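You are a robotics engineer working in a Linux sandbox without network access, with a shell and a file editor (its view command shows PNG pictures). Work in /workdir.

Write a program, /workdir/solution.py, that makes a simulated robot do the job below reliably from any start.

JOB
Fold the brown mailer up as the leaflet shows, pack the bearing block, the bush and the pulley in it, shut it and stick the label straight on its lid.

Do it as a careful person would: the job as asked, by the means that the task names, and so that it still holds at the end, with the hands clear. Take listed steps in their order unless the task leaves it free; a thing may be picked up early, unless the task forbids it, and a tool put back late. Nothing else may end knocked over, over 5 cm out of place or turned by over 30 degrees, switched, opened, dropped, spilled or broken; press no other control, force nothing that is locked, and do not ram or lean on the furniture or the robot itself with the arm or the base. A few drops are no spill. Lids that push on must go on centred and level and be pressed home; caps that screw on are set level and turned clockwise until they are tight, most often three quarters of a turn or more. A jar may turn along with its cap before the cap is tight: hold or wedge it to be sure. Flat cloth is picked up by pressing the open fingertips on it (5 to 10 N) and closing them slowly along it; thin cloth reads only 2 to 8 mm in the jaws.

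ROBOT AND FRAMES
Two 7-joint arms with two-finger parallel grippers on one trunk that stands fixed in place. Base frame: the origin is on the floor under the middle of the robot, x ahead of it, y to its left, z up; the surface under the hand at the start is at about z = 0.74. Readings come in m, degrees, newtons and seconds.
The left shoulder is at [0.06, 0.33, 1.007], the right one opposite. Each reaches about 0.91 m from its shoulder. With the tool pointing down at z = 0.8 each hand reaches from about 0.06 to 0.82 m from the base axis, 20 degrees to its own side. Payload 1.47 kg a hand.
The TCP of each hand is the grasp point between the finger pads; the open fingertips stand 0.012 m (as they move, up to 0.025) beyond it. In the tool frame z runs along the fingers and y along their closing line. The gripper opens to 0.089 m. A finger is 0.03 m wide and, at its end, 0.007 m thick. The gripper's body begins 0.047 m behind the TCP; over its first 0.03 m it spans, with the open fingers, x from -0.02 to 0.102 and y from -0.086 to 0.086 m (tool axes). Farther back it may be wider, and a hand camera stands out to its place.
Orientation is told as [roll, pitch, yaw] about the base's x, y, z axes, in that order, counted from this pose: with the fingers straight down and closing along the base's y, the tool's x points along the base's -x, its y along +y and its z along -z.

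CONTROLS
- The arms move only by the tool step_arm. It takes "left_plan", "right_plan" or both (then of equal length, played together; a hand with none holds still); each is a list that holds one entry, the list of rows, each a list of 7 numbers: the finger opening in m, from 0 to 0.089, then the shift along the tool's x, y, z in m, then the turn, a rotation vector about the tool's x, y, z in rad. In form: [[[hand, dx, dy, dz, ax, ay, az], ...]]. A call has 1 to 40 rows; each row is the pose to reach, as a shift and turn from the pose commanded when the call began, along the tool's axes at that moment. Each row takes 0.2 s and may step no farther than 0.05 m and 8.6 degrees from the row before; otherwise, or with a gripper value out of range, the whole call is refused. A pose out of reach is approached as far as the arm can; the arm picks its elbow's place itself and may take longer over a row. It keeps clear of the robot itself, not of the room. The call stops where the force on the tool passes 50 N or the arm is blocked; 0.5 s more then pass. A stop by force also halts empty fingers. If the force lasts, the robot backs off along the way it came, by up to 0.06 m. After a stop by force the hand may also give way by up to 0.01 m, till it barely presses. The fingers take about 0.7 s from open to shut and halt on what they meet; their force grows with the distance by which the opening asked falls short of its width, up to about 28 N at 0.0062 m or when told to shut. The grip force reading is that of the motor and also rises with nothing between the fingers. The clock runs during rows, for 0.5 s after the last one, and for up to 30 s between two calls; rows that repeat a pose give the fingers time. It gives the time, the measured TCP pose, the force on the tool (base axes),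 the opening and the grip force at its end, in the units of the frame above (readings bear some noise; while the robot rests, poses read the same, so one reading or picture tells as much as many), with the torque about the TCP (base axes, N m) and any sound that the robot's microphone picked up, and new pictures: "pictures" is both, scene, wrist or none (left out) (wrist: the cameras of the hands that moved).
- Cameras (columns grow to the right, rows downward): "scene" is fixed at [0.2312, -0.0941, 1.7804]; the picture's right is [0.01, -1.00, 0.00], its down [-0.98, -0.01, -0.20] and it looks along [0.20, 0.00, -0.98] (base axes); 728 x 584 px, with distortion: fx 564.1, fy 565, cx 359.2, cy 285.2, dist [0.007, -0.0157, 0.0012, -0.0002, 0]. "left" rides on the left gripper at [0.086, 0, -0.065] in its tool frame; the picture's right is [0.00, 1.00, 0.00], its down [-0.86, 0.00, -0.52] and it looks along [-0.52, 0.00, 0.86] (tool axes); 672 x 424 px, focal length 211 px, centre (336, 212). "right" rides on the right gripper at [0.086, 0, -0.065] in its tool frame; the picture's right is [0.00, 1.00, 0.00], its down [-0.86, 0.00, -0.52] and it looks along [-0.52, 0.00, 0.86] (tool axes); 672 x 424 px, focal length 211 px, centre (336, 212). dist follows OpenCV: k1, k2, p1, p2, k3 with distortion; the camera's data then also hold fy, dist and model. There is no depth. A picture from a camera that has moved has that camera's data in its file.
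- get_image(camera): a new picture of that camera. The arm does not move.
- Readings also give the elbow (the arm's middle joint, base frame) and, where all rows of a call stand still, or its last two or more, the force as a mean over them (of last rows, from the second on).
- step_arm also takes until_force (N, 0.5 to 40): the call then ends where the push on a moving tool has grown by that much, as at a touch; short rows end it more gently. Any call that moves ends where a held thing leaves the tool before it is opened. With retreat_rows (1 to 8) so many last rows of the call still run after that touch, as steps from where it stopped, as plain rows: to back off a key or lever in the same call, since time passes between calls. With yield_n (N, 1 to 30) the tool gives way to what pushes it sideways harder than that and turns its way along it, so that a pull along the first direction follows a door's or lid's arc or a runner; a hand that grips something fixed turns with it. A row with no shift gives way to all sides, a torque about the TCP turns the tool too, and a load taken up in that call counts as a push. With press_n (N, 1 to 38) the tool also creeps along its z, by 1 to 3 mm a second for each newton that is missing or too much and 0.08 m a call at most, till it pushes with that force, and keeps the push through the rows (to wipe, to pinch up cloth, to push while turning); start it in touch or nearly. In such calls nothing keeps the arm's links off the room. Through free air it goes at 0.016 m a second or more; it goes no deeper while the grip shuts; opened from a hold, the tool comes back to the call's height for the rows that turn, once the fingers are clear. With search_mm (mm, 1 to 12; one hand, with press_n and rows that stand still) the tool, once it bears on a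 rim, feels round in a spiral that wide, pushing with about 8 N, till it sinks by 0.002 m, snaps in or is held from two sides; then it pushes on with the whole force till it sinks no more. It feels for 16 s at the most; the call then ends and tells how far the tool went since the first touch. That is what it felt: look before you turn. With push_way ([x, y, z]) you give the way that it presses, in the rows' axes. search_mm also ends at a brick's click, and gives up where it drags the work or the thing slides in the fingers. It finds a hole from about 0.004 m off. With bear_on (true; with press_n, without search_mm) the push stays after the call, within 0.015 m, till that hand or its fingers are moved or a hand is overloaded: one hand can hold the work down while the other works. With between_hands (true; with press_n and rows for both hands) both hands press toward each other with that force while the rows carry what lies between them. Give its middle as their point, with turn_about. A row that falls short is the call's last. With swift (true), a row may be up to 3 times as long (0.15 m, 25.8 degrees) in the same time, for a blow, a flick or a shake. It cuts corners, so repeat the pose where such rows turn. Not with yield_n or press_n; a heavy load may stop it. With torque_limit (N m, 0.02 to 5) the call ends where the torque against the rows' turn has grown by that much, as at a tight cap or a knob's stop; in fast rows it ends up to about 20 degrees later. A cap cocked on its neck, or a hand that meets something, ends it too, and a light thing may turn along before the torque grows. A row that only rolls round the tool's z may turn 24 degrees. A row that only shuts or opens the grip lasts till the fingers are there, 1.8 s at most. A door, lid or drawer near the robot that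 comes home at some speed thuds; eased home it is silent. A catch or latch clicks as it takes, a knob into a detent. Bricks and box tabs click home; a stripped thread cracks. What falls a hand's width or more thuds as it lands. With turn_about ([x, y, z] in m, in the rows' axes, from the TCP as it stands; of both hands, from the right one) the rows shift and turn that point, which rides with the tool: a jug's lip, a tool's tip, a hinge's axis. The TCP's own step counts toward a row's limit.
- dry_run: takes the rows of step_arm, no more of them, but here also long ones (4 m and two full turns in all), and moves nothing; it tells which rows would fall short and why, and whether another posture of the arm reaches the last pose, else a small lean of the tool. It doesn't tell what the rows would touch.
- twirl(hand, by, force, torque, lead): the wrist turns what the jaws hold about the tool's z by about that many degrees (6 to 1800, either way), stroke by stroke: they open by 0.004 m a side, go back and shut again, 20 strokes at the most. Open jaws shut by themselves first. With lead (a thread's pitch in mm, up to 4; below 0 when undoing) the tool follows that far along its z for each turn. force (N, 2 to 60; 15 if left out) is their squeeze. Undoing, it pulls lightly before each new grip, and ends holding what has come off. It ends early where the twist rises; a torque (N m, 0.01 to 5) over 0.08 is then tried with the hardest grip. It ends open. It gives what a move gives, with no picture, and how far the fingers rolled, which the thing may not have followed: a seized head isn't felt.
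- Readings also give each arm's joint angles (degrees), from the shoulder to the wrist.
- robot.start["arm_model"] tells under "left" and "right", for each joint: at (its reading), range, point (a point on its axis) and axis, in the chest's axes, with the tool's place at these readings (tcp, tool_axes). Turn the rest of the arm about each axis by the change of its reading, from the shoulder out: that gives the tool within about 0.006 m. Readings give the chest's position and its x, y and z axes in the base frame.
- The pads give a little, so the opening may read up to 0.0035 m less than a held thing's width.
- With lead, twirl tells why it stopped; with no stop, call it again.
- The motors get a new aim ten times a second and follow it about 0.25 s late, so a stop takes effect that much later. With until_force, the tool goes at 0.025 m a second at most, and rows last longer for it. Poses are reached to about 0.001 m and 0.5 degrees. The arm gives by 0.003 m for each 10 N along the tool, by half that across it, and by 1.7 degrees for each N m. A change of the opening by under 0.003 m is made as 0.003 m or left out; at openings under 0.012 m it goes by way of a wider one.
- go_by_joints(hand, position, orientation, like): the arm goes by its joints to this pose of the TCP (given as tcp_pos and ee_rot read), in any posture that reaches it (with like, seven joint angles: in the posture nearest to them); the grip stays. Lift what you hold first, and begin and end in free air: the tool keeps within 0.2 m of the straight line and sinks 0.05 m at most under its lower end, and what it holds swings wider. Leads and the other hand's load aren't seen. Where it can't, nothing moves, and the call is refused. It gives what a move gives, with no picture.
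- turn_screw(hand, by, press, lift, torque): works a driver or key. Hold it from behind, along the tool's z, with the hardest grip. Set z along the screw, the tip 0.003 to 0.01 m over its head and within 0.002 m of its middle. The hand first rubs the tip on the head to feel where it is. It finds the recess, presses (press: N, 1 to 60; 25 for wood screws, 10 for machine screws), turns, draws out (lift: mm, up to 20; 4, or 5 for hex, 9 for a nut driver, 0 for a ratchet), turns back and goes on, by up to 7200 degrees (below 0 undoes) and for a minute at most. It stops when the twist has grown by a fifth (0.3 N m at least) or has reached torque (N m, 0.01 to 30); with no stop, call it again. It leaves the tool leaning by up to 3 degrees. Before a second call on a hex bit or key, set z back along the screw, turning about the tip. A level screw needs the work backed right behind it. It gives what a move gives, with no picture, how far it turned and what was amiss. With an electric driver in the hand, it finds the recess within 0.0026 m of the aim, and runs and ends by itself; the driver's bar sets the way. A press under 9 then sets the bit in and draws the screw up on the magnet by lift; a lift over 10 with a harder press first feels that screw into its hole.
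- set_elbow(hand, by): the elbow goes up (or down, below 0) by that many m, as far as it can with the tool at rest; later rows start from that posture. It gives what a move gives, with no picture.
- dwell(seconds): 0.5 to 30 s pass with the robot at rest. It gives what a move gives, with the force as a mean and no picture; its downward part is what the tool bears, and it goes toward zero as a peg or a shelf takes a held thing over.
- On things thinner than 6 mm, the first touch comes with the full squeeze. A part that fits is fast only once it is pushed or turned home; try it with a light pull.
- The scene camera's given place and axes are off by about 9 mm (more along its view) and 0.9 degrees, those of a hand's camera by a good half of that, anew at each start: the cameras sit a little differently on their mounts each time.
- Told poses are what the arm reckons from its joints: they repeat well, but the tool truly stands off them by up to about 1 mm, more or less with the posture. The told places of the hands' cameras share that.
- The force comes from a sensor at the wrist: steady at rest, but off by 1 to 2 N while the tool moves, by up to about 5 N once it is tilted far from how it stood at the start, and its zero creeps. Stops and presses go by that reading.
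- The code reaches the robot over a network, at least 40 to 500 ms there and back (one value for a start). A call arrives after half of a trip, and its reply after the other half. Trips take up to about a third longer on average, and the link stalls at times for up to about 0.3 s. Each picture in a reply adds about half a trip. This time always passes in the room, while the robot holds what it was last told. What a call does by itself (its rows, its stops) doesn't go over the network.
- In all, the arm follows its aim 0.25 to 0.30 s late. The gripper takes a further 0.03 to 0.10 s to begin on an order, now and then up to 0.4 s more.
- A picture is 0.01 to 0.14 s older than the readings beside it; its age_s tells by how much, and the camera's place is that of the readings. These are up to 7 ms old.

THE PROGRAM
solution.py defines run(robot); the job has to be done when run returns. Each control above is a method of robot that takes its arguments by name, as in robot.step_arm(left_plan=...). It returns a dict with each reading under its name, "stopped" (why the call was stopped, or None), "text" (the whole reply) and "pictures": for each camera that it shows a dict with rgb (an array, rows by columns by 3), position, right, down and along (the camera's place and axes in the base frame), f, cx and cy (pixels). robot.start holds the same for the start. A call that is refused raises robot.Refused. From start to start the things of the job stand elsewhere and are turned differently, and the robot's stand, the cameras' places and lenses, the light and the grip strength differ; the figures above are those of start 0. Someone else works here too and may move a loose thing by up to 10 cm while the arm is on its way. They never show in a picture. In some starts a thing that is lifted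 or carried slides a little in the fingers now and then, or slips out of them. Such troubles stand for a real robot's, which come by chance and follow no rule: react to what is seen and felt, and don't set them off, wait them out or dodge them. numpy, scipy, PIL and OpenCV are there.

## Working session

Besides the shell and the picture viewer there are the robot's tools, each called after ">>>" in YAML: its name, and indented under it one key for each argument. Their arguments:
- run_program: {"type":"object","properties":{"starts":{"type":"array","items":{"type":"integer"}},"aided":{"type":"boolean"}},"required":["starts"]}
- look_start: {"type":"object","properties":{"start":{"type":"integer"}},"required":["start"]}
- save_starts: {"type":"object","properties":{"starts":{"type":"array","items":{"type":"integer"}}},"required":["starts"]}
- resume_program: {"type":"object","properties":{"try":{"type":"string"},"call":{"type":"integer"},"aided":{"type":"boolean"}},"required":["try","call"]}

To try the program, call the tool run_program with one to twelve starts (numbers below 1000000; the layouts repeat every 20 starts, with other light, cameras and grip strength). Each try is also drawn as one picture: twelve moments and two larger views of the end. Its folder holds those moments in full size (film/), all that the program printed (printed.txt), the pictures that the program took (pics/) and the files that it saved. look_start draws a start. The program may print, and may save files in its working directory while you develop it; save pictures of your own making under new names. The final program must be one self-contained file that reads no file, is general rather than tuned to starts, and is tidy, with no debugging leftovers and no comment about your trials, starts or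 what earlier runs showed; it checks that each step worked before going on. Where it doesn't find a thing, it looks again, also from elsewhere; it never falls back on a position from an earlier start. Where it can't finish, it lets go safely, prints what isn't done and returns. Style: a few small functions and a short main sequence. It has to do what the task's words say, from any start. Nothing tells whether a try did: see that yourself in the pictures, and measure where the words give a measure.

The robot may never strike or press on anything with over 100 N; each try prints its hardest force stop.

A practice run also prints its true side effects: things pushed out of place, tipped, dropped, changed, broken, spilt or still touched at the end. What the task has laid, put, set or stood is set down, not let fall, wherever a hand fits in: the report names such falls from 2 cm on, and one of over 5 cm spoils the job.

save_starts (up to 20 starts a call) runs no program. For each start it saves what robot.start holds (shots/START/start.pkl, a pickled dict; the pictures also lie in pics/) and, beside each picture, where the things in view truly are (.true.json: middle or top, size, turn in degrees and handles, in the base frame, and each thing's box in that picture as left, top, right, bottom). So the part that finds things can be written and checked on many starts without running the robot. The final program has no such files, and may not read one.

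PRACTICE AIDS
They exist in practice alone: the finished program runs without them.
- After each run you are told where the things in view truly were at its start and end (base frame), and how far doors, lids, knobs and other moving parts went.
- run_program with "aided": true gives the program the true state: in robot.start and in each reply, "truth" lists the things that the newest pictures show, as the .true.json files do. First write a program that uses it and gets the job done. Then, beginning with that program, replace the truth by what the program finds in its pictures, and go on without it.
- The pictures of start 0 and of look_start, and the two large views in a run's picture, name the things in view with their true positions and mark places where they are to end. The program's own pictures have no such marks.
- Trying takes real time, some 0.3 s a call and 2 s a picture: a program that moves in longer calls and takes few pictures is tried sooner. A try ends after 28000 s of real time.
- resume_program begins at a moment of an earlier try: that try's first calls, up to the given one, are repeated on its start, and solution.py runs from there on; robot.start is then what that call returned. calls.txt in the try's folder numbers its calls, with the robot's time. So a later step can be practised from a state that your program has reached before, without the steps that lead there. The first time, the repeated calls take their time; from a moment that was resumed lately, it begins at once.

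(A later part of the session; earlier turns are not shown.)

```bash
cd /workdir; cat src/c_see.py; cat dev/hook.py; cat mk2.sh mk3.sh
```

```text
# ---------------------------------------------------------------- seeing

PLAN = np.mgrid[120:900:2.0, -720:780:2.0].transpose(1, 2, 0)  # the places that a plan of the table shows
MOUNT = vec(4, 4, 4, 0.5, 0.5, 0.5)  # how far a camera may sit from its told place and axes


def sample(image, pixels, outside=0.0):
    return cv2.remap(image.astype('f4'), pixels.astype('f4'), None, cv2.INTER_LINEAR, borderValue=outside)


class View:
    """A picture of a hand's camera, with its colours counted against that of the table."""

    def __init__(self, hand, picture):
        self.hand, self.focal, self.centre = hand, picture['f'], vec(picture['cx'], picture['cy'])
        self.position = 1000 * vec(*picture['position'])
        self.axes = vec(picture['right'], picture['down'], picture['along'])
        rgb = picture['rgb'].astype('f4')
        if hand.white is None:
            table = sample(rgb, self.pixels(np.insert(PLAN[140:290, 135:610], 2, TABLE, -1))).reshape(-1, 3)
            hand.white = np.median(table[table[:, 2] >= np.percentile(table[:, 2], 60)], 0)
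        self.light = rgb[..., 2] / hand.white[2]
        red, green, blue = np.log(cv2.GaussianBlur(rgb / hand.white, (0, 0), 0.8) + 0.03).transpose(2, 0, 1)
        warm, yellow = red - green, green - blue
        self.card = (warm > 0.03) & (warm < 0.35) & (warm + yellow > 0.2) & (yellow < 0.5)
        self.dark = (red < np.log(0.52)) & (green < np.log(0.6)) & ~self.card
        self.bare = (np.abs([warm, yellow, warm + yellow]).max(0) < 0.2) & ~self.dark
        self.colours = {'blue': (warm + yellow < -0.8) & (yellow < -0.3), 'red': warm > 0.7,
                        'brass': (yellow > 0.55) & (warm > 0.05) & (warm < 0.5)}
        self.clear = ~self.hidden()

    def hidden(self):
        """The pixels that the robot's own hands take up."""
        fingers = self.cover([finger for hand in self.hand.rig.hands for finger in hand.solids()[:2]])
        bodies = self.cover(self.hand.rig.other(self.hand).solids()[2:])
        bodies[int(1.75 * self.centre[1]):] = 1
        return (fingers & self.dark | bodies) > 0

    def pixels(self, points):
        local = ((points - self.position) @ self.axes.T - self.hand.mount[:3]) @ rotation(self.hand.mount[3:], 1)
        return self.centre + self.focal * local[..., :2] / np.maximum(local[..., 2:], 20)

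    def cover(self, solids):
        """The pixels that convex solids, given by their corners, take up."""
        mask = np.zeros(self.light.shape, 'u1')
        for corners in self.pixels(np.asarray(solids)):
            cv2.fillConvexPoly(mask, cv2.convexHull(np.rint(8 * corners).astype('i4')), 1, shift=3)
        return mask

    def outline(self, solids):
        """Points on the silhouette of solids, as weights of their corners, and its normals there."""
        corners = self.pixels(solids)
        ahead = (solids - self.position) @ self.axes[2] > 30
        weights, normals = [np.zeros((0, *ahead.shape))], [np.zeros((0, 2))]
        for index, points in enumerate(corners):
            hull = cv2.convexHull(points.astype('f4'), returnPoints=False).ravel()
            for a, b in zip(hull, np.roll(hull, -1)):
                along = points[b] - points[a]
                count = int(min(np.linalg.norm(along) / 5, 40) * ahead[index, [a, b]].all())
                if count:
                    weights.append(np.zeros((count, *ahead.shape)))
                    weights[-1][:, index, [a, b]] = np.linspace((1, 0), (0, 1), 2 * count + 1)[1::2]
                    normals.append(np.tile(vec(along[1], -along[0]) / np.linalg.norm(along), (count, 1)))
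        weights, normals = np.concatenate(weights).reshape(-1, ahead.size), np.concatenate(normals)
        if not len(normals):
            return weights, normals
        beside = (weights @ corners.reshape(-1, 2))[:, None] + normals[:, None] * vec(2, 5)[:, None]
        free = sample(self.cover(solids) | ~self.clear, beside, 1).max(1) < 0.5
        return weights[free], normals[free]

    def edges(self, thing, reach):
        """Match the silhouette of a thing with the edges that lie within so many pixels of it."""
        solids = thing.solids()
        weights, normals = self.outline(solids)
        points = weights @ self.pixels(solids).reshape(-1, 2)
        if not len(points):
            return weights, normals, points
        offsets = np.arange(-reach - 2.5, reach + 2.6, 0.5)
        across = points[:, None] + normals[:, None] * offsets[:, None]
        light, inside, outside = (sample(image, across) for image in thing.contrast(self))
        rise = cv2.GaussianBlur(light[:, 6:-4] - light[:, 4:-6], (5, 1), 1)
        rows, best = np.arange(len(rise)), np.argmax(rise * inside[:, :-10] * outside[:, 10:], 1)
        before, peak, after = (rise[rows, np.clip(best + step, 0, rise.shape[1] - 1)] for step in (-1, 0, 1))
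        found = (peak > 0.06) & (peak > np.maximum(before, after)) & (inside[rows, best] * outside[rows, best + 10] > 0.5)
        offset = offsets[best + 5] + 0.25 * (after - before) / np.maximum(2 * peak - before - after, 1e-6)
        return weights[found], normals[found], (points + normals * offset[:, None])[found]


def look(*hands):
    return [View(hand, hand.rig.robot.get_image(camera=hand.name)['pictures'][hand.name]) for hand in hands]


def fit_edges(thing, views, spread, hands=()):
    """Move a thing, and the cameras of these hands, till its silhouette lies on the pictures' edges.

    The spread tells how far each number of its pose may be off. Gives the share of each view's silhouette that fits.
    """
    states = [thing.pose] + [hand.mount for hand in hands]
    expected, spread = np.concatenate([thing.pose] + [0 * MOUNT] * len(hands)), np.concatenate([spread] + [MOUNT] * len(hands))
    free = spread > 0

    def misses(change):
        values = expected.copy()
        values[free] += change * spread[free]
        for state, part in zip(states, np.split(values, np.cumsum([len(state) for state in states]))):
            state[:] = part
        solids = thing.solids()
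        return [((weights @ view.pixels(solids).reshape(-1, 2) - targets) * normals).sum(1)
                for view, (weights, normals, targets) in zip(views, matches)]

    change = (np.concatenate(states) - expected)[free] / spread[free]
    for reach in (8, 6, 4, 2.5):
        matches = [view.edges(thing, reach) for view in views]
        change = least_squares(lambda c: np.concatenate([*misses(c), c]), change, loss='cauchy', f_scale=reach / 4, max_nfev=12).x
    return [(abs(miss) < 1).sum() / max(len(view.outline(thing.solids())[0]), 25) for view, miss in zip(views, misses(change))]


def plan_of(views, z, pick):
    """How many of the views show something at each place of the plan, as a share, at height z."""
    shown, seen = 0, 1e-3
    for view in views:
        pixels = view.pixels(np.insert(PLAN, 2, TABLE + z, -1))
        shown, seen = shown + sample(pick(view) & view.clear, pixels), seen + sample(view.clear, pixels)
    return shown / seen


def find_edge(views):
    """How far ahead the table begins."""
    table = plan_of(views, 0, lambda view: view.bare | view.card)[:200, 260:460]
    return PLAN[np.argmax(np.cumsum(0.4 - table.mean(1))), 0, 0]


def find_part(views, name, z=8.0):
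    """The frame of a part with y along its length, or None."""
    plan = plan_of(views, z, lambda view: view.colours[PARTS[name][0]]) > 0.4
    ground = plan_of(views, z, lambda view: view.bare | view.card)
    found = []
    for contour in cv2.findContours(plan.astype('u1'), cv2.RETR_EXTERNAL, cv2.CHAIN_APPROX_NONE)[0]:
        column, row = contour[:, 0].T
        middle, (width, length), angle = cv2.minAreaRect(PLAN[row, column].astype('f4'))
        around = ground[max(row.min() - 8, 0):row.max() + 8, max(column.min() - 8, 0):column.max() + 8]
        if 12 < min(width, length) and 24 < max(width, length) < 100 and around.mean() > 0.35:
            found.append((width * length, Frame(*middle, 90 + wrap(angle + 90 * (width > length) - 90, 180))))
    return max(found, key=lambda item: item[0])[1] if found else None


# ---------------------------------------------------------------- the mailer and the label

EAR = [(95, 57.5), (145, 57.5), (145, 99), (121, 113.5), (95, 113.5)]
PANELS = {  # what each hangs on, where its crease lies, and its corners where x > 0
    'base': (None, (0, 54), [(98.3, -54), (98.3, 54)]),
    'front wall': ('base', (0, -54), [(95, -54), (95, -117)]),
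    'back wall': ('base', (0, 54), [(95, 54), (95, 117)]),
    'lid': ('back wall', (0, 117), [(87, 117), (87, 221.5)]),
    'tuck': ('lid', (0, 221.5), [(82, 221.5), (82, 259), (76, 273), (62, 279)]),
    'front ear': ('front wall', (95, 0), [(x, -y) for x, y in EAR]),
    'back ear': ('back wall', (95, 0), EAR),
    'outer wall': ('base', (98.3, 0), [(98.3, -55), (161.4, -55), (161.4, 55), (98.3, 55)]),
    'ridge': ('outer wall', (161.4, 0), [(161.4, -55), (168.3, -55), (168.3, 55), (161.4, 55)]),
    'inner wall': ('ridge', (168.3, 0), [(168.3, -51), (229.5, -48), (229.5, 48), (168.3, 51)]),
    'wing': ('lid', (87, 0), [(87, 120), (105, 125), (120, 138), (133, 155), (140, 172), (140, 197), (87, 215)]),
}
FLAPS = [(name, side) for name, panel in PANELS.items() for side in ((1, -1) if panel[1][0] else (0,))]
BASE, FRONT, BACK, LID, TUCK = FLAPS[:5]
ROLL = vec((0, 0, 0), (0, 0, 20), (20, 0, 20), (42, 5, 40), (50, 10, 65), (51, 36, 75), (90, 90, 90))  # stages of a side flap


def side_flaps(side):
    return [(name, side) for name in ('outer wall', 'ridge', 'inner wall')]


def places(flaps):
    """Where the angles of these flaps stand in the mailer's pose."""
    return [3 + FLAPS.index(flap) for flap in flaps]


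def slab(name, side):
    """The corners of a panel of the flat blank, counted from the middle of the card's thickness."""
    corners = vec(*PANELS[name][2])
    corners = corners * (-side, 1) if side else np.r_[corners, corners * (-1, 1)]
    return vec(*[(x, y, z) for x, y in np.resize(corners, (8, 2)) for z in (-1.5, 1.5)])


class Mailer(Frame):
    """Its pose goes on with the angle of each flap; a flap is a panel's name and the side of the hand beside it."""
    slabs = [slab(*flap) for flap in FLAPS]

    def __init__(self, x, y, yaw):
        super().__init__(x, y, yaw, *[0] * len(FLAPS))
        self.loose = set()  # the flaps that are bent but not locked

    def __getitem__(self, flap):
        return self.pose[3 + FLAPS.index(flap)]

    def solids(self):
        placed = {(None, 0): (rotation((0, 0, 1), self.yaw), self.point(0, 0, 1.5))}
        for (name, side), angle in zip(FLAPS, self.pose[3:]):
            parent, (x, y), _ = PANELS[name]
            axes, origin = placed.get((parent, side)) or placed[parent, 0]
            crease = vec(-side * x, y, 0)
            fold = rotation((np.sign(y), side, 0), angle)
            placed[name, side] = axes @ fold, origin + axes @ (crease - fold @ crease)
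        return vec(*[corners @ placed[flap][0].T + placed[flap][1] for flap, corners in zip(FLAPS, self.slabs)])

    def contrast(self, view):
        """What rises from inside the silhouette to outside, what shows inside and what outside."""
        return view.light, view.card | view.dark, view.bare

    def search(self, views, indices, choices):
        """Take the values for these numbers of the pose at which it best covers the card in the views."""
        gains = [np.where(view.card, 1, np.where(view.dark, -0.1, -1)).astype('f4') * view.clear for view in views]
        expected = self.pose[indices]

        def gain(values):
            self.pose[indices] = values
            solids = self.solids()
            covers = [view.cover(solids) for view in views]
            covered = sum(cv2.mean(image, cover)[0] * cv2.countNonZero(cover) for image, cover in zip(gains, covers))
            return covered - 2 * np.abs(values - expected).sum()

        gain(max(choices, key=gain))

    def seek(self, views, span, turn):
        """Search so far round its present place, and then in ever finer steps."""
        for step in (48, 24, 12, 6, 3):
            shifts, turns = (step * np.arange(-count, count + 1) for count in (span // step, 4 * turn // step))
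            self.search(views, [0, 1, 2], [self.pose[:3] + (x, y, a / 4) for x in shifts for y in shifts for a in turns])
            span, turn = step, step / 4

    def scan(self, views, flap):
        """Search for the angle of a flap. With a bent back crease, the blank may rock over onto its lid."""
        angles = range(0, 125, 4)
        if flap == BACK:
            self.search(views, places([BASE, BACK]), [vec(0, a) for a in angles] + [vec(-a, a) for a in angles[2:12]])
        elif flap[0] == 'outer wall':
            self.search(views, places(side_flaps(flap[1])), np.linspace(ROLL[:-1], ROLL[1:], 4).reshape(-1, 3))
        else:
            self.search(views, places([flap]), [vec(a) for a in angles])

    def locate(self, views, worked=(), turn=36):
        """Find it anew, with the angles of the flaps just worked on. Tells whether it is clearly seen."""
        before = self.pose.copy()
        for flap in worked:
            self.scan(views, flap)
        self.seek(views, 144, turn)
        for flap in worked:
            self.scan(views, flap)
        seen = max(fit_edges(self, views, vec(10, 10, 4, *[6 * (flap in self.loose) for flap in FLAPS]))) > 0.25
        if not seen:
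            self.pose[:] = before
        return seen

    def bent(self, flaps, angle):
        """Note the angle at which flaps should now stand."""
        self.loose.update(flaps)
        self.pose[places(flaps)] = angle

    def locked(self, flaps):
        self.bent(flaps, 90)
        self.loose.difference_update(flaps)


class Label(Frame):
    """The label, with y toward its foot. Its pose goes on with the height of its middle and its slope along x."""

    def solids(self):
        cos, sin = heading(self.pose[4])
        return vec([self.point(x * cos, y, self.pose[3] + x * sin) for x in (-45, 45) for y in (-33, 33)])

    def contrast(self, view):
        return -view.light, view.bare, view.card | view.dark

    def fits(self, views, play=(0, 0)):
        """Move it onto its edges in the views, with this play in height and slope. Tells whether it is there."""
        return max(fit_edges(self, views, vec(9, 9, 5, *play))) > 0.3


def find_label(views, edge):
    """The label on its feeder, known by the feeder's dark top behind it, or None."""
    dark = (plan_of(views, 75, lambda view: view.dark) * (PLAN[..., 0] > edge + 20))[:, :380].astype('f4')
    found = []
    for yaw in range(40, 141, 4):
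        x, y = turned(np.mgrid[-150:151:2, -150:151:2].transpose(1, 2, 0), -yaw).transpose(2, 0, 1)
        label, top = (abs(x) < 45) & (abs(y) < 33), (abs(x) < 60) & (abs(y + 54) < 54)
        around = (abs(x) < 75) & (abs(y + 40) < 85) & ~top & ~label
        pattern = sum(weight * area / area.sum() for weight, area in ((1, top & ~label), (-0.6, label), (-0.6, around)))
        _, likeness, _, (column, row) = cv2.minMaxLoc(cv2.matchTemplate(dark, pattern.astype('f4'), cv2.TM_CCORR))
        found.append((likeness, *PLAN[row + 75, column + 75], yaw))
    likeness, *pose = max(found)
    label = Label(*pose, 75.5, 0)
    return label if likeness > 0.5 and label.fits(views) else None


# ================================================================ development hooks
import sys, pickle, traceback
np.set_printoptions(precision=1, suppress=True, linewidth=200)
TRUTH, LOG, DEV = {}, open('log.txt', 'w'), {'n': 0, 'box': None, 'help': True}
def log(*a): print(*a, file=LOG, flush=True)
def say(*a): print(*a); log(*a)
def note(o):
    for t in o.get('truth') or []: TRUTH[t['name']] = dict(t, stamp=o.get('time', DEV['rig'].reply['time']), n=DEV['n'])
def true_frame():
    m = TRUTH['brown mailer']; y = [m['yaw']]
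    for n, t in TRUTH.items():
        if n.endswith(('front wall', 'back wall', 'outer wall')) and t['n'] == m['n']:
            y.append(m['yaw'] + wrap(np.degrees(np.arctan2(t['axis'][1], t['axis'][0])) - m['yaw'], 90))
    return Frame(*(1000 * vec(*m['centre'][:2])), float(np.mean(y[1:] or y)))
def true_name(flap):
    return 'brown mailer ' + {0: '', 1: 'left ', -1: 'right '}[flap[1]] + {'ridge': 'wall top', 'tuck': 'tuck flap', 'wing': 'lid wing'}.get(flap[0], flap[0])
def short(flap): return ''.join(w[0] for w in flap[0].split()) + {0: '', 1: 'R', -1: 'L'}[flap[1]]
def true_angles(recent=2):
    return {f: TRUTH[true_name(f)]['now'] for f in FLAPS if true_name(f) in TRUTH and 'now' in TRUTH[true_name(f)] and TRUTH[true_name(f)]['n'] >= DEV['n'] - recent}
def wall_angles():
    out = {}
    for wall, ear, way in ((FRONT, 'front ear', -1), (BACK, 'back ear', 1)):
        for side in (1, -1):
            t = TRUTH.get(true_name((ear, side)))
            if t and t['n'] >= DEV['n'] - 2:
                c = 1000 * vec(*t['centre']); y = way * true_frame().local(c[:2])[1] - 54; z = c[2] - TABLE - 1.5
                out[wall] = np.degrees(np.arctan2(z, y) - np.arctan2(24 * np.sin(np.radians(t['now'])), 31))
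    return out
def where():
    names = [f.name for f in traceback.extract_stack()][::-1]
    return '<'.join([n for n in names if n not in ('where', 'go', 'play', 'together', 'call', '<lambda>', '<listcomp>', 'work', 'step', 'locate_', 'moved', 'insist', 'insist_', 'wrapped')][:2])
class Spy:
    def __init__(self, robot): self.robot, self.start, self.Refused = robot, robot.start, robot.Refused
    def __getattr__(self, name):
        def call(**kw):
            o = getattr(self.robot, name)(**kw); DEV['n'] += 1; note(o)
            if name == 'get_image': DEV.setdefault('pics', []).append(DEV['n'])
            return o
        return call
STATES = {}
def state():
    rig, box = DEV['rig'], DEV['box']; parts, label, edge = DEV['things']
    return dict(k=DEV['k'], n=DEV['n'], pose=box.pose.copy(), loose=set(box.loose), clicks=rig.clicks, hands=[(h.mount.copy(), h.white, h.stance.copy(), h.zero.copy()) for h in rig.hands],
                parts={n: p.pose.copy() for n, p in parts.items()}, label=label.pose.copy(), edge=edge, truth=dict(TRUTH))
def keep():
    if 'things' in DEV: STATES[DEV['n']] = state()
def restore(rig, box):
    box.pose[:] = RESUME['pose']; box.loose = set(RESUME['loose']); DEV['n'] = RESUME['n']; rig.clicks = RESUME['clicks']
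    for h, (mount, white, stance, zero) in zip(rig.hands, RESUME['hands']): h.mount, h.white, h.stance, h.zero = mount, white, stance, zero
_play = Rig.play
def play(self, plans, **kw):
    try: return _play(self, plans, **kw)
    finally:
        o = self.reply; box = DEV['box']; keep()
        extra = [e for e in o['text'].split('chest axes')[1].split('\n')[1:] if e.strip() and not e.startswith(('pictures', 'truth', 'stops so far')) and 'joints allow' not in e and 'as much as was asked' not in e]
        for h in plans:
            m = h.measured(); F = h.force(); s = vec(-h.side, 1); b = box or Frame(0, 0, 0); q = o[h.name + '_joint angles']
            log('%d t=%.0f %s %s tip %s %.1f err %s F %s %.1f op %.1f q3 %.0f q7 %.0f' % (DEV['n'], o['time'], where(), h.name[0], (b.local(m[:2]) * s), m[2] - TABLE, np.r_[turned((m - h.stance)[:2], -b.yaw) * s, (m - h.stance)[2]], turned(F[:2], -b.yaw) * s, F[2], h.opening(), q[2], q[6]), ' | '.join(extra)[:200])
Rig.play = play
def dump(views, tag, **more):
    rig = DEV['rig']
    pickle.dump(dict(views=[dict(hand=v.hand.name, pic=v.raw, stances=v.stances, openings=v.openings) for v in views], truth=dict(TRUTH), n=DEV['n'], tag=tag,
                     mounts=[h.mount.copy() for h in rig.hands], whites=[h.white for h in rig.hands], **more), open('v%03d.pkl' % DEV['n'], 'wb'))
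_init = View.__init__
def init(self, hand, picture):
    _init(self, hand, picture)
    self.raw = dict({k: v for k, v in picture.items() if k != 'rgb'}, png=cv2.imencode('.png', picture['rgb'])[1].tobytes())
    self.stances = [h.stance.copy() for h in hand.rig.hands]; self.openings = [h.opening() for h in hand.rig.hands]
View.__init__ = init
_fit = fit_edges
def fit_edges(thing, views, spread, hands=()):
    DEV['share'] = r = _fit(thing, views, spread, hands)
    if hands:
        dump(views, 'survey', pose=thing.pose.copy()); DEV['box'] = thing
        if TRUTH: t = true_frame(); say('survey err', thing.origin - t.origin, '%.1f' % wrap(thing.yaw - t.yaw), np.round(r, 2).tolist(), *[h.mount for h in hands])
    return r
_locate = Mailer.locate
def locate_(self, views, worked=(), turn=36):
    dump(views, where(), pose=self.pose.copy(), loose=set(self.loose), worked=list(worked))
    seen = _locate(self, views, worked, turn); fail = not seen
    line = '%d t=%.0f LOOK %s %s' % (DEV['n'], DEV['rig'].reply['time'], where(), np.round(DEV['share'], 2).tolist())
    if not TRUTH:
        (log if seen else say)(line, self.pose)
        return seen
    t = true_frame(); A = {**wall_angles(), **true_angles()}; err = np.r_[t.local(self.origin), wrap(self.yaw - t.yaw)]
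    bad = fail or TRUTH['brown mailer']['tilt'] < 5 and np.abs(err[:2]).max() > 2.5 or abs(err[2]) > 1.3 or any(abs(self[f] - A[f]) > 10 for f in worked if f in A)
    (say if bad else log)(line, 'BAD' if bad else '', 'at', t.pose, 'tilt', TRUTH['brown mailer']['tilt'], 'err', err, ' '.join('%s=%.0f/%.0f' % (short(f), self[f], A.get(f, -99)) for f in FLAPS if f in self.loose or abs(A.get(f, self[f]) - self[f]) > 3))
    return seen
Mailer.locate = locate_
_find_part = find_part
def find_part(views, name, z=8.0):
    f = _find_part(views, name, z); dump(views, 'part', name=name, z=z)
    if name in TRUTH:
        t = TRUTH[name]; c = 1000 * vec(*t['centre'])
        log('%d PART %s %s true %s tilt %s' % (DEV['n'], where(), name, c, t['tilt']), 'inbox', DEV['box'].local(c[:2]), 'err', None if f is None else np.r_[f.origin - c[:2], wrap(f.yaw - t['yaw'] - 90, 180)])
    return f
_find_label = find_label
def find_label(views, edge):
    f = _find_label(views, edge); dump(views, 'label', edge=edge)
    if 'label' in TRUTH:
        t = TRUTH['label']; c = 1000 * vec(*t['centre'])
        log('%d LABEL edge %.0f true %s' % (DEV['n'], edge, c), np.round(DEV['share'], 2).tolist(), 'err', None if f is None else np.r_[f.origin - c[:2], wrap(f.yaw - t['yaw'], 180)])
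    return f
_fits = Label.fits
def fits(self, views, *a, **k):
    before = self.pose.copy(); r = _fits(self, views, *a, **k); dump(views, 'fits', pose=before)
    line = '%d FITS %s %s from %s by %s' % (DEV['n'], where(), np.round(DEV['share'], 2).tolist(), before, np.r_[Frame(*before).local(self.origin), (self.pose - before)[2:]])
    if 'label' in TRUTH:
        t = TRUTH['label']; c = 1000 * vec(*t['centre'])
        line += ' err %s' % np.r_[-self.local(c[:2]), wrap(self.yaw - t['yaw'], 180), self.pose[3] + TABLE - c[2]]
    (log if r else say)(line)
    return r
Label.fits = fits
_insist = insist
RESUME = None
DEV['k'] = 0
def insist(rig, box, what, *rest, **kw):
    DEV['k'] += 1
    if RESUME and DEV['k'] < RESUME['k']: return
    if RESUME and DEV['k'] == RESUME['k']: restore(rig, box)
    DEV.setdefault('steps', []).append('%s@%d' % (what.split()[-2][:3] + what.split()[-1][:4], DEV['n']))
    log('=====', what, DEV['n'])
    keep()
    return _insist(rig, box, what, *rest, **kw)
_prepare = prepare
def prepare(rig):
    if RESUME:
        DEV['k'] = 1; DEV['box'] = Mailer(0, 0, 0)
        r = DEV['box'], {n: Frame(*p) for n, p in RESUME['parts'].items()}, Label(*RESUME['label'][:3], 75.5, 0), RESUME['edge']
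        if rig.reply.get('truth') is not None or AIDED: TRUTH.update(RESUME['truth'])
    else: r = _prepare(rig)
    DEV['things'] = r[1:]
    return r
_Rig = Rig.__init__
def rig_init(self, robot):
    DEV['rig'] = self; _Rig(self, robot); note(robot.start)
Rig.__init__ = rig_init
def peek(tag, cams=('scene', 'left', 'right')):
    for c in cams: DEV['rig'].robot.get_image(camera=c)
    A = {**wall_angles(), **true_angles(len(cams) - 1)}
    say('   %d %s' % (DEV['n'], tag), ' '.join('%s=%.1f' % (short(f), a) for f, a in A.items() if abs(a) > 6), 'box', true_frame().pose, 'clicks', DEV['rig'].clicks)
_run = run
def report():
    pickle.dump(STATES, open('states.pkl', 'wb'))
    say('steps', ' '.join(DEV.get('steps', [])), 'end@%d' % DEV['n'])
    if TRUTH and 'label' in TRUTH:
        b = true_frame(); t = TRUTH['label']
        say('label', b.local(1000 * vec(*t['centre'][:2])), 'yaw %.0f' % wrap(t['yaw'] - b.yaw, 180), t['foot_top_z'])
def run(robot):
    try:
        if 'experiment' in globals():
            rig = Rig(Spy(robot)); box, parts, label, edge = prepare(rig); restore(rig, box); DEV['k'] = RESUME['k']
            experiment(rig, box, parts, label, edge)
        else: _run(Spy(robot))
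    except Exception: say(''.join(traceback.format_exc().splitlines(True)[-5:]))
    report()
def tab(side):
    A = true_angles(); a, b, c = [A.get(f, np.nan) for f in side_flaps(side)]
    p = vec(98.3, 1.5) + 63.1 * heading(a) + 6.9 * heading(a + b) + 64.1 * heading(a + b + c)
    return 'angles %.1f %.1f %.1f tab x %.2f z %.2f' % (a, b, c, *p)
#!/bin/bash
cd /workdir; cat src/*.py dev/hook.py "$@" > solution.py; python3 -m py_compile solution.py && echo ok; date +%T
#!/bin/bash
# usage: mk3.sh NNN_startS CALL [extra files]
cd /workdir; r=runs/$1; n=$2; shift; shift
python3 - $r $n > /tmp/res.py <<'P'
import base64,sys,pickle,os
r,n=sys.argv[1],int(sys.argv[2])
f='%s/s%03d.pkl'%(r,n)
if os.path.exists(f): b=open(f,'rb').read()
else:
    S=pickle.load(open(r+'/states.pkl','rb')); b=pickle.dumps(dict(S[max(k for k in S if k<=n)],n=n))
print('import base64; AIDED = True; RESUME = pickle.loads(base64.b64decode(%r))' % base64.b64encode(b))
P
./mk2.sh /tmp/res.py "$@"
```

```bash
cd /workdir; ls runs | tail -8; sed -n '/===== start the creases/,$p' runs/115_start23/log.txt | cut -c1-210 | head -120
```

```text
113_start27
114_start29
115_start23
115_start24
115_start25
115_start26
115_start27
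115_start30
===== start the creases 87
88 t=235 hold<start_creases r tip [-14.6  90.4] 17.4 err [ 0.4  0.4 -0.2] F [-0.3  0. ] -0.1 op 15.9 q3 -30 q7 120 
89 t=237 hold<start_creases r tip [-15.   90.1] 5.9 err [-0.   0.1 -0.3] F [-0.1  0.2] 1.1 op 15.9 q3 -28 q7 118 
90 t=239 bear<hold r tip [-15.1  93.7] 3.3 err [-7.4 -0.9 15.1] F [0.4 8.1] 29.4 op 19.2 q3 -27 q7 117 
91 t=241 bear<hold r tip [-15.   93.8] 3.2 err [-7.9 -4.3 16.6] F [-0.1  4.1] 31.7 op 19.5 q3 -26 q7 117 
92 t=241 LOOK confirm<hold [0.81]  at [465.   10.   89.4] tilt 0 err [-0.3 -0.1 -0.1] 
93 t=244 pry<start_creases l tip [ 120.8 -129.6] 131.6 err [0.8 0.4 1.6] F [ 0.1 -0.3] 0.3 op 0.0 q3 19 q7 116 
94 t=247 lever<pry l tip [  32.3 -130.1] 11.0 err [0.3 0.9 1.7] F [ 0.3 -0.3] -0.5 op 0.0 q3 18 q7 127 
95 t=249 lever<pry l tip [  31.6 -123. ] 1.2 err [-0.4  1.   1.9] F [-0.3  0.3] 0.6 op 0.0 q3 18 q7 128 
96 t=251 bear<lever l tip [  31.3 -120.6] 2.2 err [ 0.4 -3.4  7. ] F [ 1.  -2.9] 6.4 op 0.0 q3 18 q7 128 
97 t=252 bear<lever l tip [  30.7 -117.7] 2.6 err [ 0.6 -2.5  5.8] F [ 0.9 -2. ] 5.1 op 0.0 q3 18 q7 129 
98 t=254 bear<lever l tip [  29.8 -113.8] 2.6 err [ 0.3 -1.6  5.6] F [ 0.8 -1.8] 5.2 op 0.0 q3 18 q7 129 
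99 t=256 back_off<stand_back l tip [  30.4 -112.2] 100.9 err [0.6 1.6 0.9] F [-0.5 -0.1] 0.0 op 0.0 q3 19 q7 126 
101 t=260 back_off<stand_back r tip [ -0.7 104.4] 100.1 err [0.4 0.4 0.1] F [0.2 0.1] -0.1 op 18.0 q3 -39 q7 139 
102 t=262 stand_back<inspect l tip [200.6 -18.1] 169.9 err [ 0.4 -0.3 -0.1] F [-0.1  0.6] 0.6 op 88.8 q3 16 q7 105 
102 t=262 stand_back<inspect r tip [200.2 -22.5] 170.1 err [ 0.5 -0.3  0.1] F [ 0.3 -0.1] -0.1 op 88.8 q3 -52 q7 110 
105 t=265 LOOK inspect<stand_walls [0.81, 0.83]  at [465.   10.   89.4] tilt 0 err [-0.4 -0.   0.1] 
106 t=270 hold<start_creases r tip [-14.7  89.7] 17.7 err [ 0.3 -0.3  0. ] F [-0.2 -0.1] -0.3 op 15.9 q3 -6 q7 133 
107 t=272 hold<start_creases r tip [-15.4  89.7] 6.3 err [-0.4 -0.3  0.1] F [0.2 0.1] 0.1 op 15.9 q3 -6 q7 132 
108 t=274 bear<hold r tip [-15.4  93.7] 2.9 err [-8.2 -1.1 15.5] F [-1.7  7.4] 27.3 op 18.9 q3 -6 q7 132 
109 t=276 bear<hold r tip [-15.5  94. ] 2.8 err [-8.  -4.2 17.6] F [0.1 4.3] 30.1 op 19.2 q3 -6 q7 133 
110 t=276 LOOK confirm<hold [0.79]  at [465.   10.   89.4] tilt 0 err [-0.4  0.2 -0. ] 
111 t=279 pry<start_creases l tip [ 119.6 -130.4] 130.7 err [-0.4 -0.4  0.7] F [-0.   0.2] 0.3 op 0.0 q3 17 q7 116 
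112 t=282 lever<pry l tip [  32.1 -130.8] 9.7 err [0.1 0.2 0.4] F [-0.4 -0.5] -0.6 op 0.0 q3 14 q7 125 
113 t=284 lever<pry l tip [  31.6 -124.3] -0.1 err [-0.4 -0.3  0.6] F [0.8 0. ] 1.9 op 0.0 q3 15 q7 127 
114 t=286 bear<lever l tip [  31.8 -122.6] -0.1 err [ 0.1 -4.5  3.7] F [-0.2 -7. ] 3.3 op 0.0 q3 15 q7 127 
115 t=288 bear<lever l tip [  31.8 -122.6] -0.0 err [ 0.8 -4.7  3. ] F [-0.3 -6.8] 2.2 op 0.0 q3 15 q7 127 
116 t=290 lever<pry l tip [33.7 -2.8] 158.6 err [ 0.4 -1.8  3. ] F [ 0.9 -2.3] 5.4 op 0.0 q3 21 q7 127 
117 t=292 lever<pry l tip [ 32.1 -23. ] 172.7 err [0.1 0.8 0.8] F [0.2 0.6] 0.3 op 0.0 q3 20 q7 126 
118 t=294 pry<start_creases l tip [200.1 -17.5] 170.8 err [-0.1  0.4  0.8] F [0.3 0.9] 0.1 op 88.8 q3 12 q7 105 
119 t=297 back_off<start_creases r tip [ -0.9 103.6] 99.9 err [ 0.7  0.2 -0.1] F [0.6 0.5] -0.2 op 17.7 q3 -8 q7 138 
120 t=299 hold<start_creases r tip [-7.8 30.2] 16.7 err [ 0.2  0.2 -0.4] F [0.2 0. ] -0.0 op 9.3 q3 -11 q7 121 
121 t=301 hold<start_creases r tip [-7.4 29.8] 5.5 err [ 0.6 -0.2 -0.1] F [-0.   0.1] 0.7 op 9.3 q3 -10 q7 121 
122 t=304 bear<hold r tip [-7.6 31.9] 3.8 err [-7.4 -1.3 17.4] F [-0.8  7.8] 29.7 op 11.1 q3 -10 q7 120 
123 t=304 LOOK confirm<hold [0.66]  at [466.   10.   89.4] tilt 0 err [-0.5 -0.8  0.1] bw=23/24
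124 t=307 pry<start_creases l tip [ 119.9 -130. ] 130.1 err [-0.1  0.   0.1] F [0.1 0.8] 0.3 op 0.0 q3 16 q7 115 
125 t=309 lever<pry l tip [  32.  -130.7] 9.9 err [-0.   0.3  0.6] F [0.1 0.2] 0.0 op 0.0 q3 14 q7 125 
126 t=311 lever<pry l tip [  32.2 -123.4] 0.1 err [0.2 0.6 0.8] F [0.4 0.4] 0.8 op 0.0 q3 14 q7 126 
127 t=314 bear<lever l tip [  32.3 -121.9] 0.1 err [ 1.9 -9.9  7.6] F [ -0.2 -12.9] 3.3 op 0.0 q3 13 q7 127 
128 t=315 bear<lever l tip [  32.4 -121.9] 0.1 err [  2.8 -10.9   7.1] F [  0.8 -13.6] 3.4 op 0.0 q3 13 q7 127 
129 t=317 bear<lever l tip [  32.4 -121.6] 0.1 err [  2.5 -10.9   6.5] F [  0.4 -14.3] 1.8 op 0.0 q3 13 q7 127 
130 t=318 lever<pry l tip [  32.6 -120.1] 0.1 err [0. 0. 0.] F [-0.2  1.8] 2.9 op 0.0 q3 13 q7 127 stopped in row 2 (right hand): the force on the tool passed its limit at 50 N (the readings are from after the 
131 t=320 back_off<stand_back l tip [  33.5 -118.6] 100.4 err [ 0.7 -0.9  0.4] F [0.2 0.3] 0.5 op 0.0 q3 14 q7 125 
132 t=322 back_off<stand_back r tip [ 7.1 43.2] 99.0 err [ 0.2  0.7 -1. ] F [0.5 0.3] 0.3 op 18.0 q3 -14 q7 126 
133 t=325 stand_back<inspect l tip [201.2 -19.1] 169.5 err [ 1.  -0.6 -0.5] F [-0.1  0.5] 0.4 op 88.8 q3 11 q7 105 
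133 t=325 stand_back<inspect r tip [199.5 -21.5] 168.6 err [-0.3  0.  -1.4] F [ 0.1 -0. ] 0.4 op 88.8 q3 -24 q7 108 
135 t=325 LOOK inspect<stand_walls [0.68, 0.68]  at [461.   10.   90.6] tilt 0 err [-0.7 -0.8 -0.1] bw=23/24
136 t=331 hold<start_creases r tip [-8.4 30.4] 15.6 err [-0.4  0.4 -1.5] F [-0.2  0. ] -0.5 op 9.9 q3 -10 q7 120 
137 t=332 hold<start_creases r tip [-8.5 30.2] 5.3 err [-0.5  0.2 -0.3] F [0.5 0.7] 2.4 op 9.9 q3 -10 q7 119 
138 t=335 bear<hold r tip [-8.4 32.1] 3.7 err [-8.  -1.2 16.3] F [-0.4  8.2] 30.6 op 12.0 q3 -9 q7 118 
139 t=335 LOOK confirm<hold [0.63]  at [461.   10.   90.6] tilt 0 err [-0.7 -0.6 -0.1] bw=23/24
140 t=338 pry<start_creases l tip [ 120.7 -130.6] 130.5 err [ 0.7 -0.6  0.5] F [ 0.2 -0.4] -0.3 op 0.0 q3 12 q7 114 
141 t=340 lever<pry l tip [  31.6 -131.7] 10.3 err [-0.4 -0.7  1. ] F [ 0.2 -0.3] -0.4 op 0.0 q3 12 q7 125 
142 t=343 lever<pry l tip [  32.1 -125.2] -0.0 err [ 0.1 -1.2  0.7] F [ 0.5 -0.4] 1.4 op 0.0 q3 12 q7 126 
143 t=345 bear<lever l tip [  31.8 -122.5] -0.2 err [ 1.3 -9.7  6.5] F [  0.2 -11.5] 5.0 op 0.0 q3 11 q7 127 
144 t=346 bear<lever l tip [  32.  -121.7] 0.2 err [  2.4 -10.3   5.6] F [ -0.3 -14.7] 1.2 op 0.0 q3 11 q7 127 
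145 t=349 lever<pry l tip [ 33.6 -82.5] 54.8 err [-0.1 -8.5  9.5] F [ 0.6 -8.3] 11.0 op 0.0 q3 13 q7 127 
146 t=351 lever<pry l tip [  31.9 -103.3] 67.6 err [-0.1 -0.7 -0.1] F [-0.   0.3] 0.3 op 0.0 q3 15 q7 126 
147 t=354 pry<start_creases l tip [199.8 -21.7] 169.3 err [ 0.  -0.1 -0.7] F [0.4 0.7] -0.1 op 88.8 q3 12 q7 105 
148 t=356 back_off<stand_back r tip [ 5.3 41.5] 98.3 err [ 0.1  0.6 -1.7] F [0.1 0.4] -0.0 op 18.0 q3 -14 q7 126 
149 t=360 stand_back<inspect l tip [199.9 -22.6] 168.9 err [ 0.1 -1.  -1.1] F [-0.2  0.3] 0.5 op 88.8 q3 12 q7 105 
149 t=360 stand_back<inspect r tip [200.4 -17.5] 168.2 err [ 0.2  0.8 -1.8] F [0.2 0.4] 0.5 op 88.8 q3 -24 q7 109 
152 t=361 LOOK inspect<stand_walls [0.55, 0.58] BAD at [455.   10.   91.3] tilt 25 err [-0.4 -4.8 -0.2] fw=26/81 bw=28/1
===== stand the back wall 152
153 t=366 hold<stand r tip [187.2   0.3] 16.0 err [ 0.2  0.3 -0.1] F [-0.2 -0.4] -0.1 op 66.0 q3 1 q7 93 
154 t=368 hold<stand r tip [187.  -0.] 4.5 err [ 0.  -0.  -0.1] F [0.2 0.2] 0.6 op 66.0 q3 1 q7 92 
155 t=371 bear<hold r tip [187.    1.6] 2.4 err [-3.  -6.5 14. ] F [-2.   2.2] 25.8 op 70.5 q3 1 q7 92 
156 t=371 LOOK confirm<hold [0.68]  at [461.   10.   91.1] tilt 0 err [ 0.1 -0.4  0. ] fw=32/33 bw=25/24
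158 t=382 sweep<stand l tip [54.5 19.7] 32.7 err [-0.5  0.8  5. ] F [4.7 7.3] 14.5 op 0.0 q3 17 q7 110 
160 t=408 sweep<stand l tip [220.4  89. ] 169.3 err [ 0.4 -1.  -0.7] F [0.4 0.5] 0.3 op 0.0 q3 12 q7 103 
162 t=411 back_off<stand_back r tip [201.7   3.7] 100.3 err [0.3 0.4 0.3] F [-0.   0.2] 0.2 op 66.0 q3 -1 q7 96 
163 t=414 stand_back<inspect l tip [199.7 -23.5] 170.1 err [0.2 0.5 0.1] F [0.5 0.2] -0.3 op 88.8 q3 14 q7 105 
163 t=414 stand_back<inspect r tip [199.8 -15.7] 170.3 err [-0.6  0.3  0.3] F [0.1 0.3] 0.3 op 88.8 q3 1 q7 108 
165 t=414 LOOK inspect<stand [0.68, 0.75]  at [462.   10.   91.1] tilt 0 err [-0.4 -0.2 -0.3] fw=31/32 bw=66/-99
166 t=419 hold<stand r tip [186.9  -0. ] 16.1 err [-0.1 -0.   0. ] F [-0.1 -0.1] -0.3 op 66.0 q3 1 q7 94 
167 t=420 hold<stand r tip [187.2  -0. ] 4.5 err [ 0.2 -0.  -0.1] F [0.3 0.4] 1.2 op 66.0 q3 2 q7 93 
168 t=422 bear<hold r tip [186.9   1.2] 2.3 err [-3.1 -6.9 13.6] F [-2.5  1.6] 25.2 op 70.8 q3 2 q7 93 
169 t=424 bear<hold r tip [187.    1.6] 2.0 err [-2.1 -8.2 15.2] F [-1.7  0.5] 26.2 op 71.1 q3 2 q7 93 
170 t=424 LOOK confirm<hold [0.68]  at [462.   10.   91.1] tilt 0 err [-0.1 -0.1 -0.3] fw=31/33 bw=66/66 beR=0/-11
171 t=433 sweep<stand l tip [55.5 19.3] 37.5 err [0.5 0.4 9.8] F [6.  8.2] 22.4 op 0.0 q3 17 q7 110 
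173 t=459 sweep<stand l tip [220.2  90.6] 170.2 err [0.2 0.6 0.2] F [ 0.1 -0. ] -0.1 op 0.0 q3 13 q7 103 
175 t=463 back_off<stand_back r tip [202.7   1.7] 99.9 err [-0.1  0.5 -0.1] F [0.2 0.3] 0.3 op 65.1 q3 -1 q7 96 
176 t=465 stand_back<inspect l tip [199.7 -21.7] 170.0 err [0.  1.2 0. ] F [-0.4  0. ] 0.0 op 88.5 q3 15 q7 105 
176 t=465 stand_back<inspect r tip [199.9 -16.4] 170.6 err [-0.4  0.6  0.6] F [-0.2  0.1] 0.6 op 88.8 q3 1 q7 108 
178 t=465 LOOK inspect<stand [0.67, 0.76]  at [450.   6.  94.] tilt 0 err [-0.5 -0.4 -0.1] fw=32/31 bw=94/92 beR=0/-28
===== stand the front wall 178
179 t=470 hold<stand r tip [187.4   0.3] 16.5 err [0.4 0.3 0.4] F [ 0.3 -0.2] -0.8 op 66.0 q3 1 q7 90 
180 t=471 hold<stand r tip [186.7   0.3] 5.0 err [-0.3  0.3  0.4] F [0.1 0.1] 0.6 op 66.0 q3 2 q7 90 
181 t=474 bear<hold r tip [186.6   1.6] 1.8 err [-2.9 -6.6 13.3] F [-2.8  1.8] 25.0 op 71.7 q3 2 q7 89 
182 t=476 bear<hold r tip [186.2   1.9] 1.6 err [-2.1 -8.2 15.1] F [-1.9  1.3] 26.6 op 72.0 q3 2 q7 89 
183 t=476 LOOK confirm<hold [0.68]  at [450.   6.  94.] tilt 0 err [-0.2 -0.1 -0.1] fw=32/31 bw=84/92 beR=0/-28
184 t=485 sweep<stand l tip [-59.1 -22.4] 35.1 err [ 0.9 -3.5  7.3] F [ 2.6 -3. ] 8.5 op 0.0 q3 20 q7 133 
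186 t=512 sweep<stand l tip [220.5 -89.2] 170.8 err [0.5 0.8 0.8] F [0.4 0.2] 0.6 op 0.0 q3 11 q7 106 
188 t=515 back_off<stand_back r tip [200.3   2.5] 99.6 err [-0.   0.9 -0.4] F [0.5 0.7] 0.2 op 66.0 q3 -0 q7 93 
189 t=517 stand_back<inspect l tip [197.6 -33.2] 169.9 err [-0.6  0.4 -0.1] F [ 0.2 -0. ] -0.1 op 88.8 q3 13 q7 106 
189 t=517 stand_back<inspect r tip [200.9  -6.1] 169.9 err [ 0.1  0.2 -0.1] F [0.1 0.4] 0.5 op 88.8 q3 2 q7 108 
191 t=517 LOOK inspect<stand [0.65, 0.62]  at [448.    6.   94.6] tilt 0 err [-0.6  0.1 -0.2] fw=85/84 bw=93/91 beR=0/-28
===== fold the ears in 191
192 t=524 hold<fold_ears r tip [34.9 -5.2] 16.6 err [-0.1  0.8  0.3] F [-0.3 -0.5] -0.3 op 19.5 q3 11 q7 25 
193 t=526 hold<fold_ears r tip [35.  -5.5] 5.2 err [-0.   0.5  0.4] F [0.  0.3] 0.6 op 19.5 q3 11 q7 25 
194 t=529 bear<hold r tip [38.1 -4.3] -2.8 err [-2.6 -7.4 12.3] F [ 2.8 -1.8] 18.9 op 23.1 q3 11 q7 24 
195 t=531 bear<hold r tip [35.6 -4.2] -2.9 err [-9.1 -9.3 19.6] F [-4.8 -1.5] 27.8 op 18.3 q3 12 q7 22 
196 t=533 bear<hold r tip [35.5 -4.1] -3.1 err [-6.4 -8.8 19.5] F [-1.8  0.6] 30.6 op 19.2 q3 12 q7 23 
197 t=533 LOOK confirm<hold [0.05] BAD at [222.   -5.   88.9] tilt 4 err [  14.9 -225.7    5.5] fw=85/83 bw=93/93
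198 t=542 fold_ear<fold_ears l tip [61.7 31.1] 14.6 err [-0.3  0.1  0.3] F [-0.3  0.6] -0.5 op 0.0 q3 -10 q7 -63 
199 t=545 fold_ear<fold_ears l tip [169.6  19.9] 94.9 err [-0.4 -0.1 -0.4] F [-0.7  0.8] -0.5 op 0.0 q3 -20 q7 -49 
200 t=550 fold_ear<fold_ears l tip [ 61.3 -31. ] 14.9 err [-0.7 -0.   0.6] F [-0.2  0.8] -0.4 op 0.0 q3 -11 q7 -57 
201 t=553 fold_ear<fold_ears l tip [169.6 -20. ] 95.6 err [-0.4 -0.   0.3] F [-0.4  0.5] -0.8 op 0.0 q3 -20 q7 -49 
202 t=555 back_off<stand_back l tip [174.2 -20.3] 100.0 err [-0.7 -0.2  0. ] F [-0.2  0.7] -0.4 op 0.0 q3 -20 q7 -48 
203 t=557 back_off<stand_back r tip [49.8 -3.8] 99.7 err [ 0.1  0.3 -0.3] F [0.4 0.6] 0.0 op 20.1 q3 12 q7 23 
204 t=562 stand_back<inspect l tip [197.2 -35.8] 169.8 err [-0.7 -0.5 -0.2] F [-0.2  0.1] 0.2 op 88.8 q3 0 q7 107 
204 t=562 stand_back<inspect r tip [200.7  -4.2] 170.5 err [-0.2  0.4  0.5] F [0.  0.4] 0.2 op 88.8 q3 4 q7 108 
206 t=562 LOOK inspect<fold_ears [0.05, 0.13] BAD at [221.   -5.   88.9] tilt 4 err [  14.9 -226.7    5.5] fw=85/83 bw=93/-99 feL=88/-1 beL=88/-99
207 t=567 stand_back<inspect l tip [197.3 -35.9] 169.8 err [-0.6 -0.6 -0.2] F [0.1 0.1] -0.1 op 88.8 q3 -3 q7 17 
207 t=567 stand_back<inspect r tip [200.7  -4.3] 170.6 err [-0.2  0.3  0.6] F [0.1 0.1] 0.1 op 88.8 q3 1 q7 18 
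209 t=567 LOOK inspect<fold_ears [0.37, 0.3] BAD at [221.   -5.   88.9] tilt 4 err [-4.   3.2 -0.3] fw=85/83 bw=93/-99 feL=88/-1 beL=8/-99
210 t=573 hold<fold_ears r tip [35.4 -5.6] 17.1 err [0.4 0.4 0.8] F [-0.1 -0.6] -0.4 op 20.1 q3 23 q7 42 
211 t=574 hold<fold_ears r tip [35.2 -6. ] 5.6 err [0.2 0.  0.8] F [0.3 0.9] 1.2 op 20.1 q3 24 q7 42 
212 t=577 bear<hold r tip [40.6 -5.8] 0.5 err [-0.8 -3.4  8.7] F [ 7.3 -0.6] 22.9 op 23.1 q3 24 q7 42 
213 t=578 bear<hold r tip [40.9 -5.9] 0.1 err [-6.1 -5.2 12.8] F [ 1.7 -0.4] 28.3 op 24.3 q3 24 q7 39 
```

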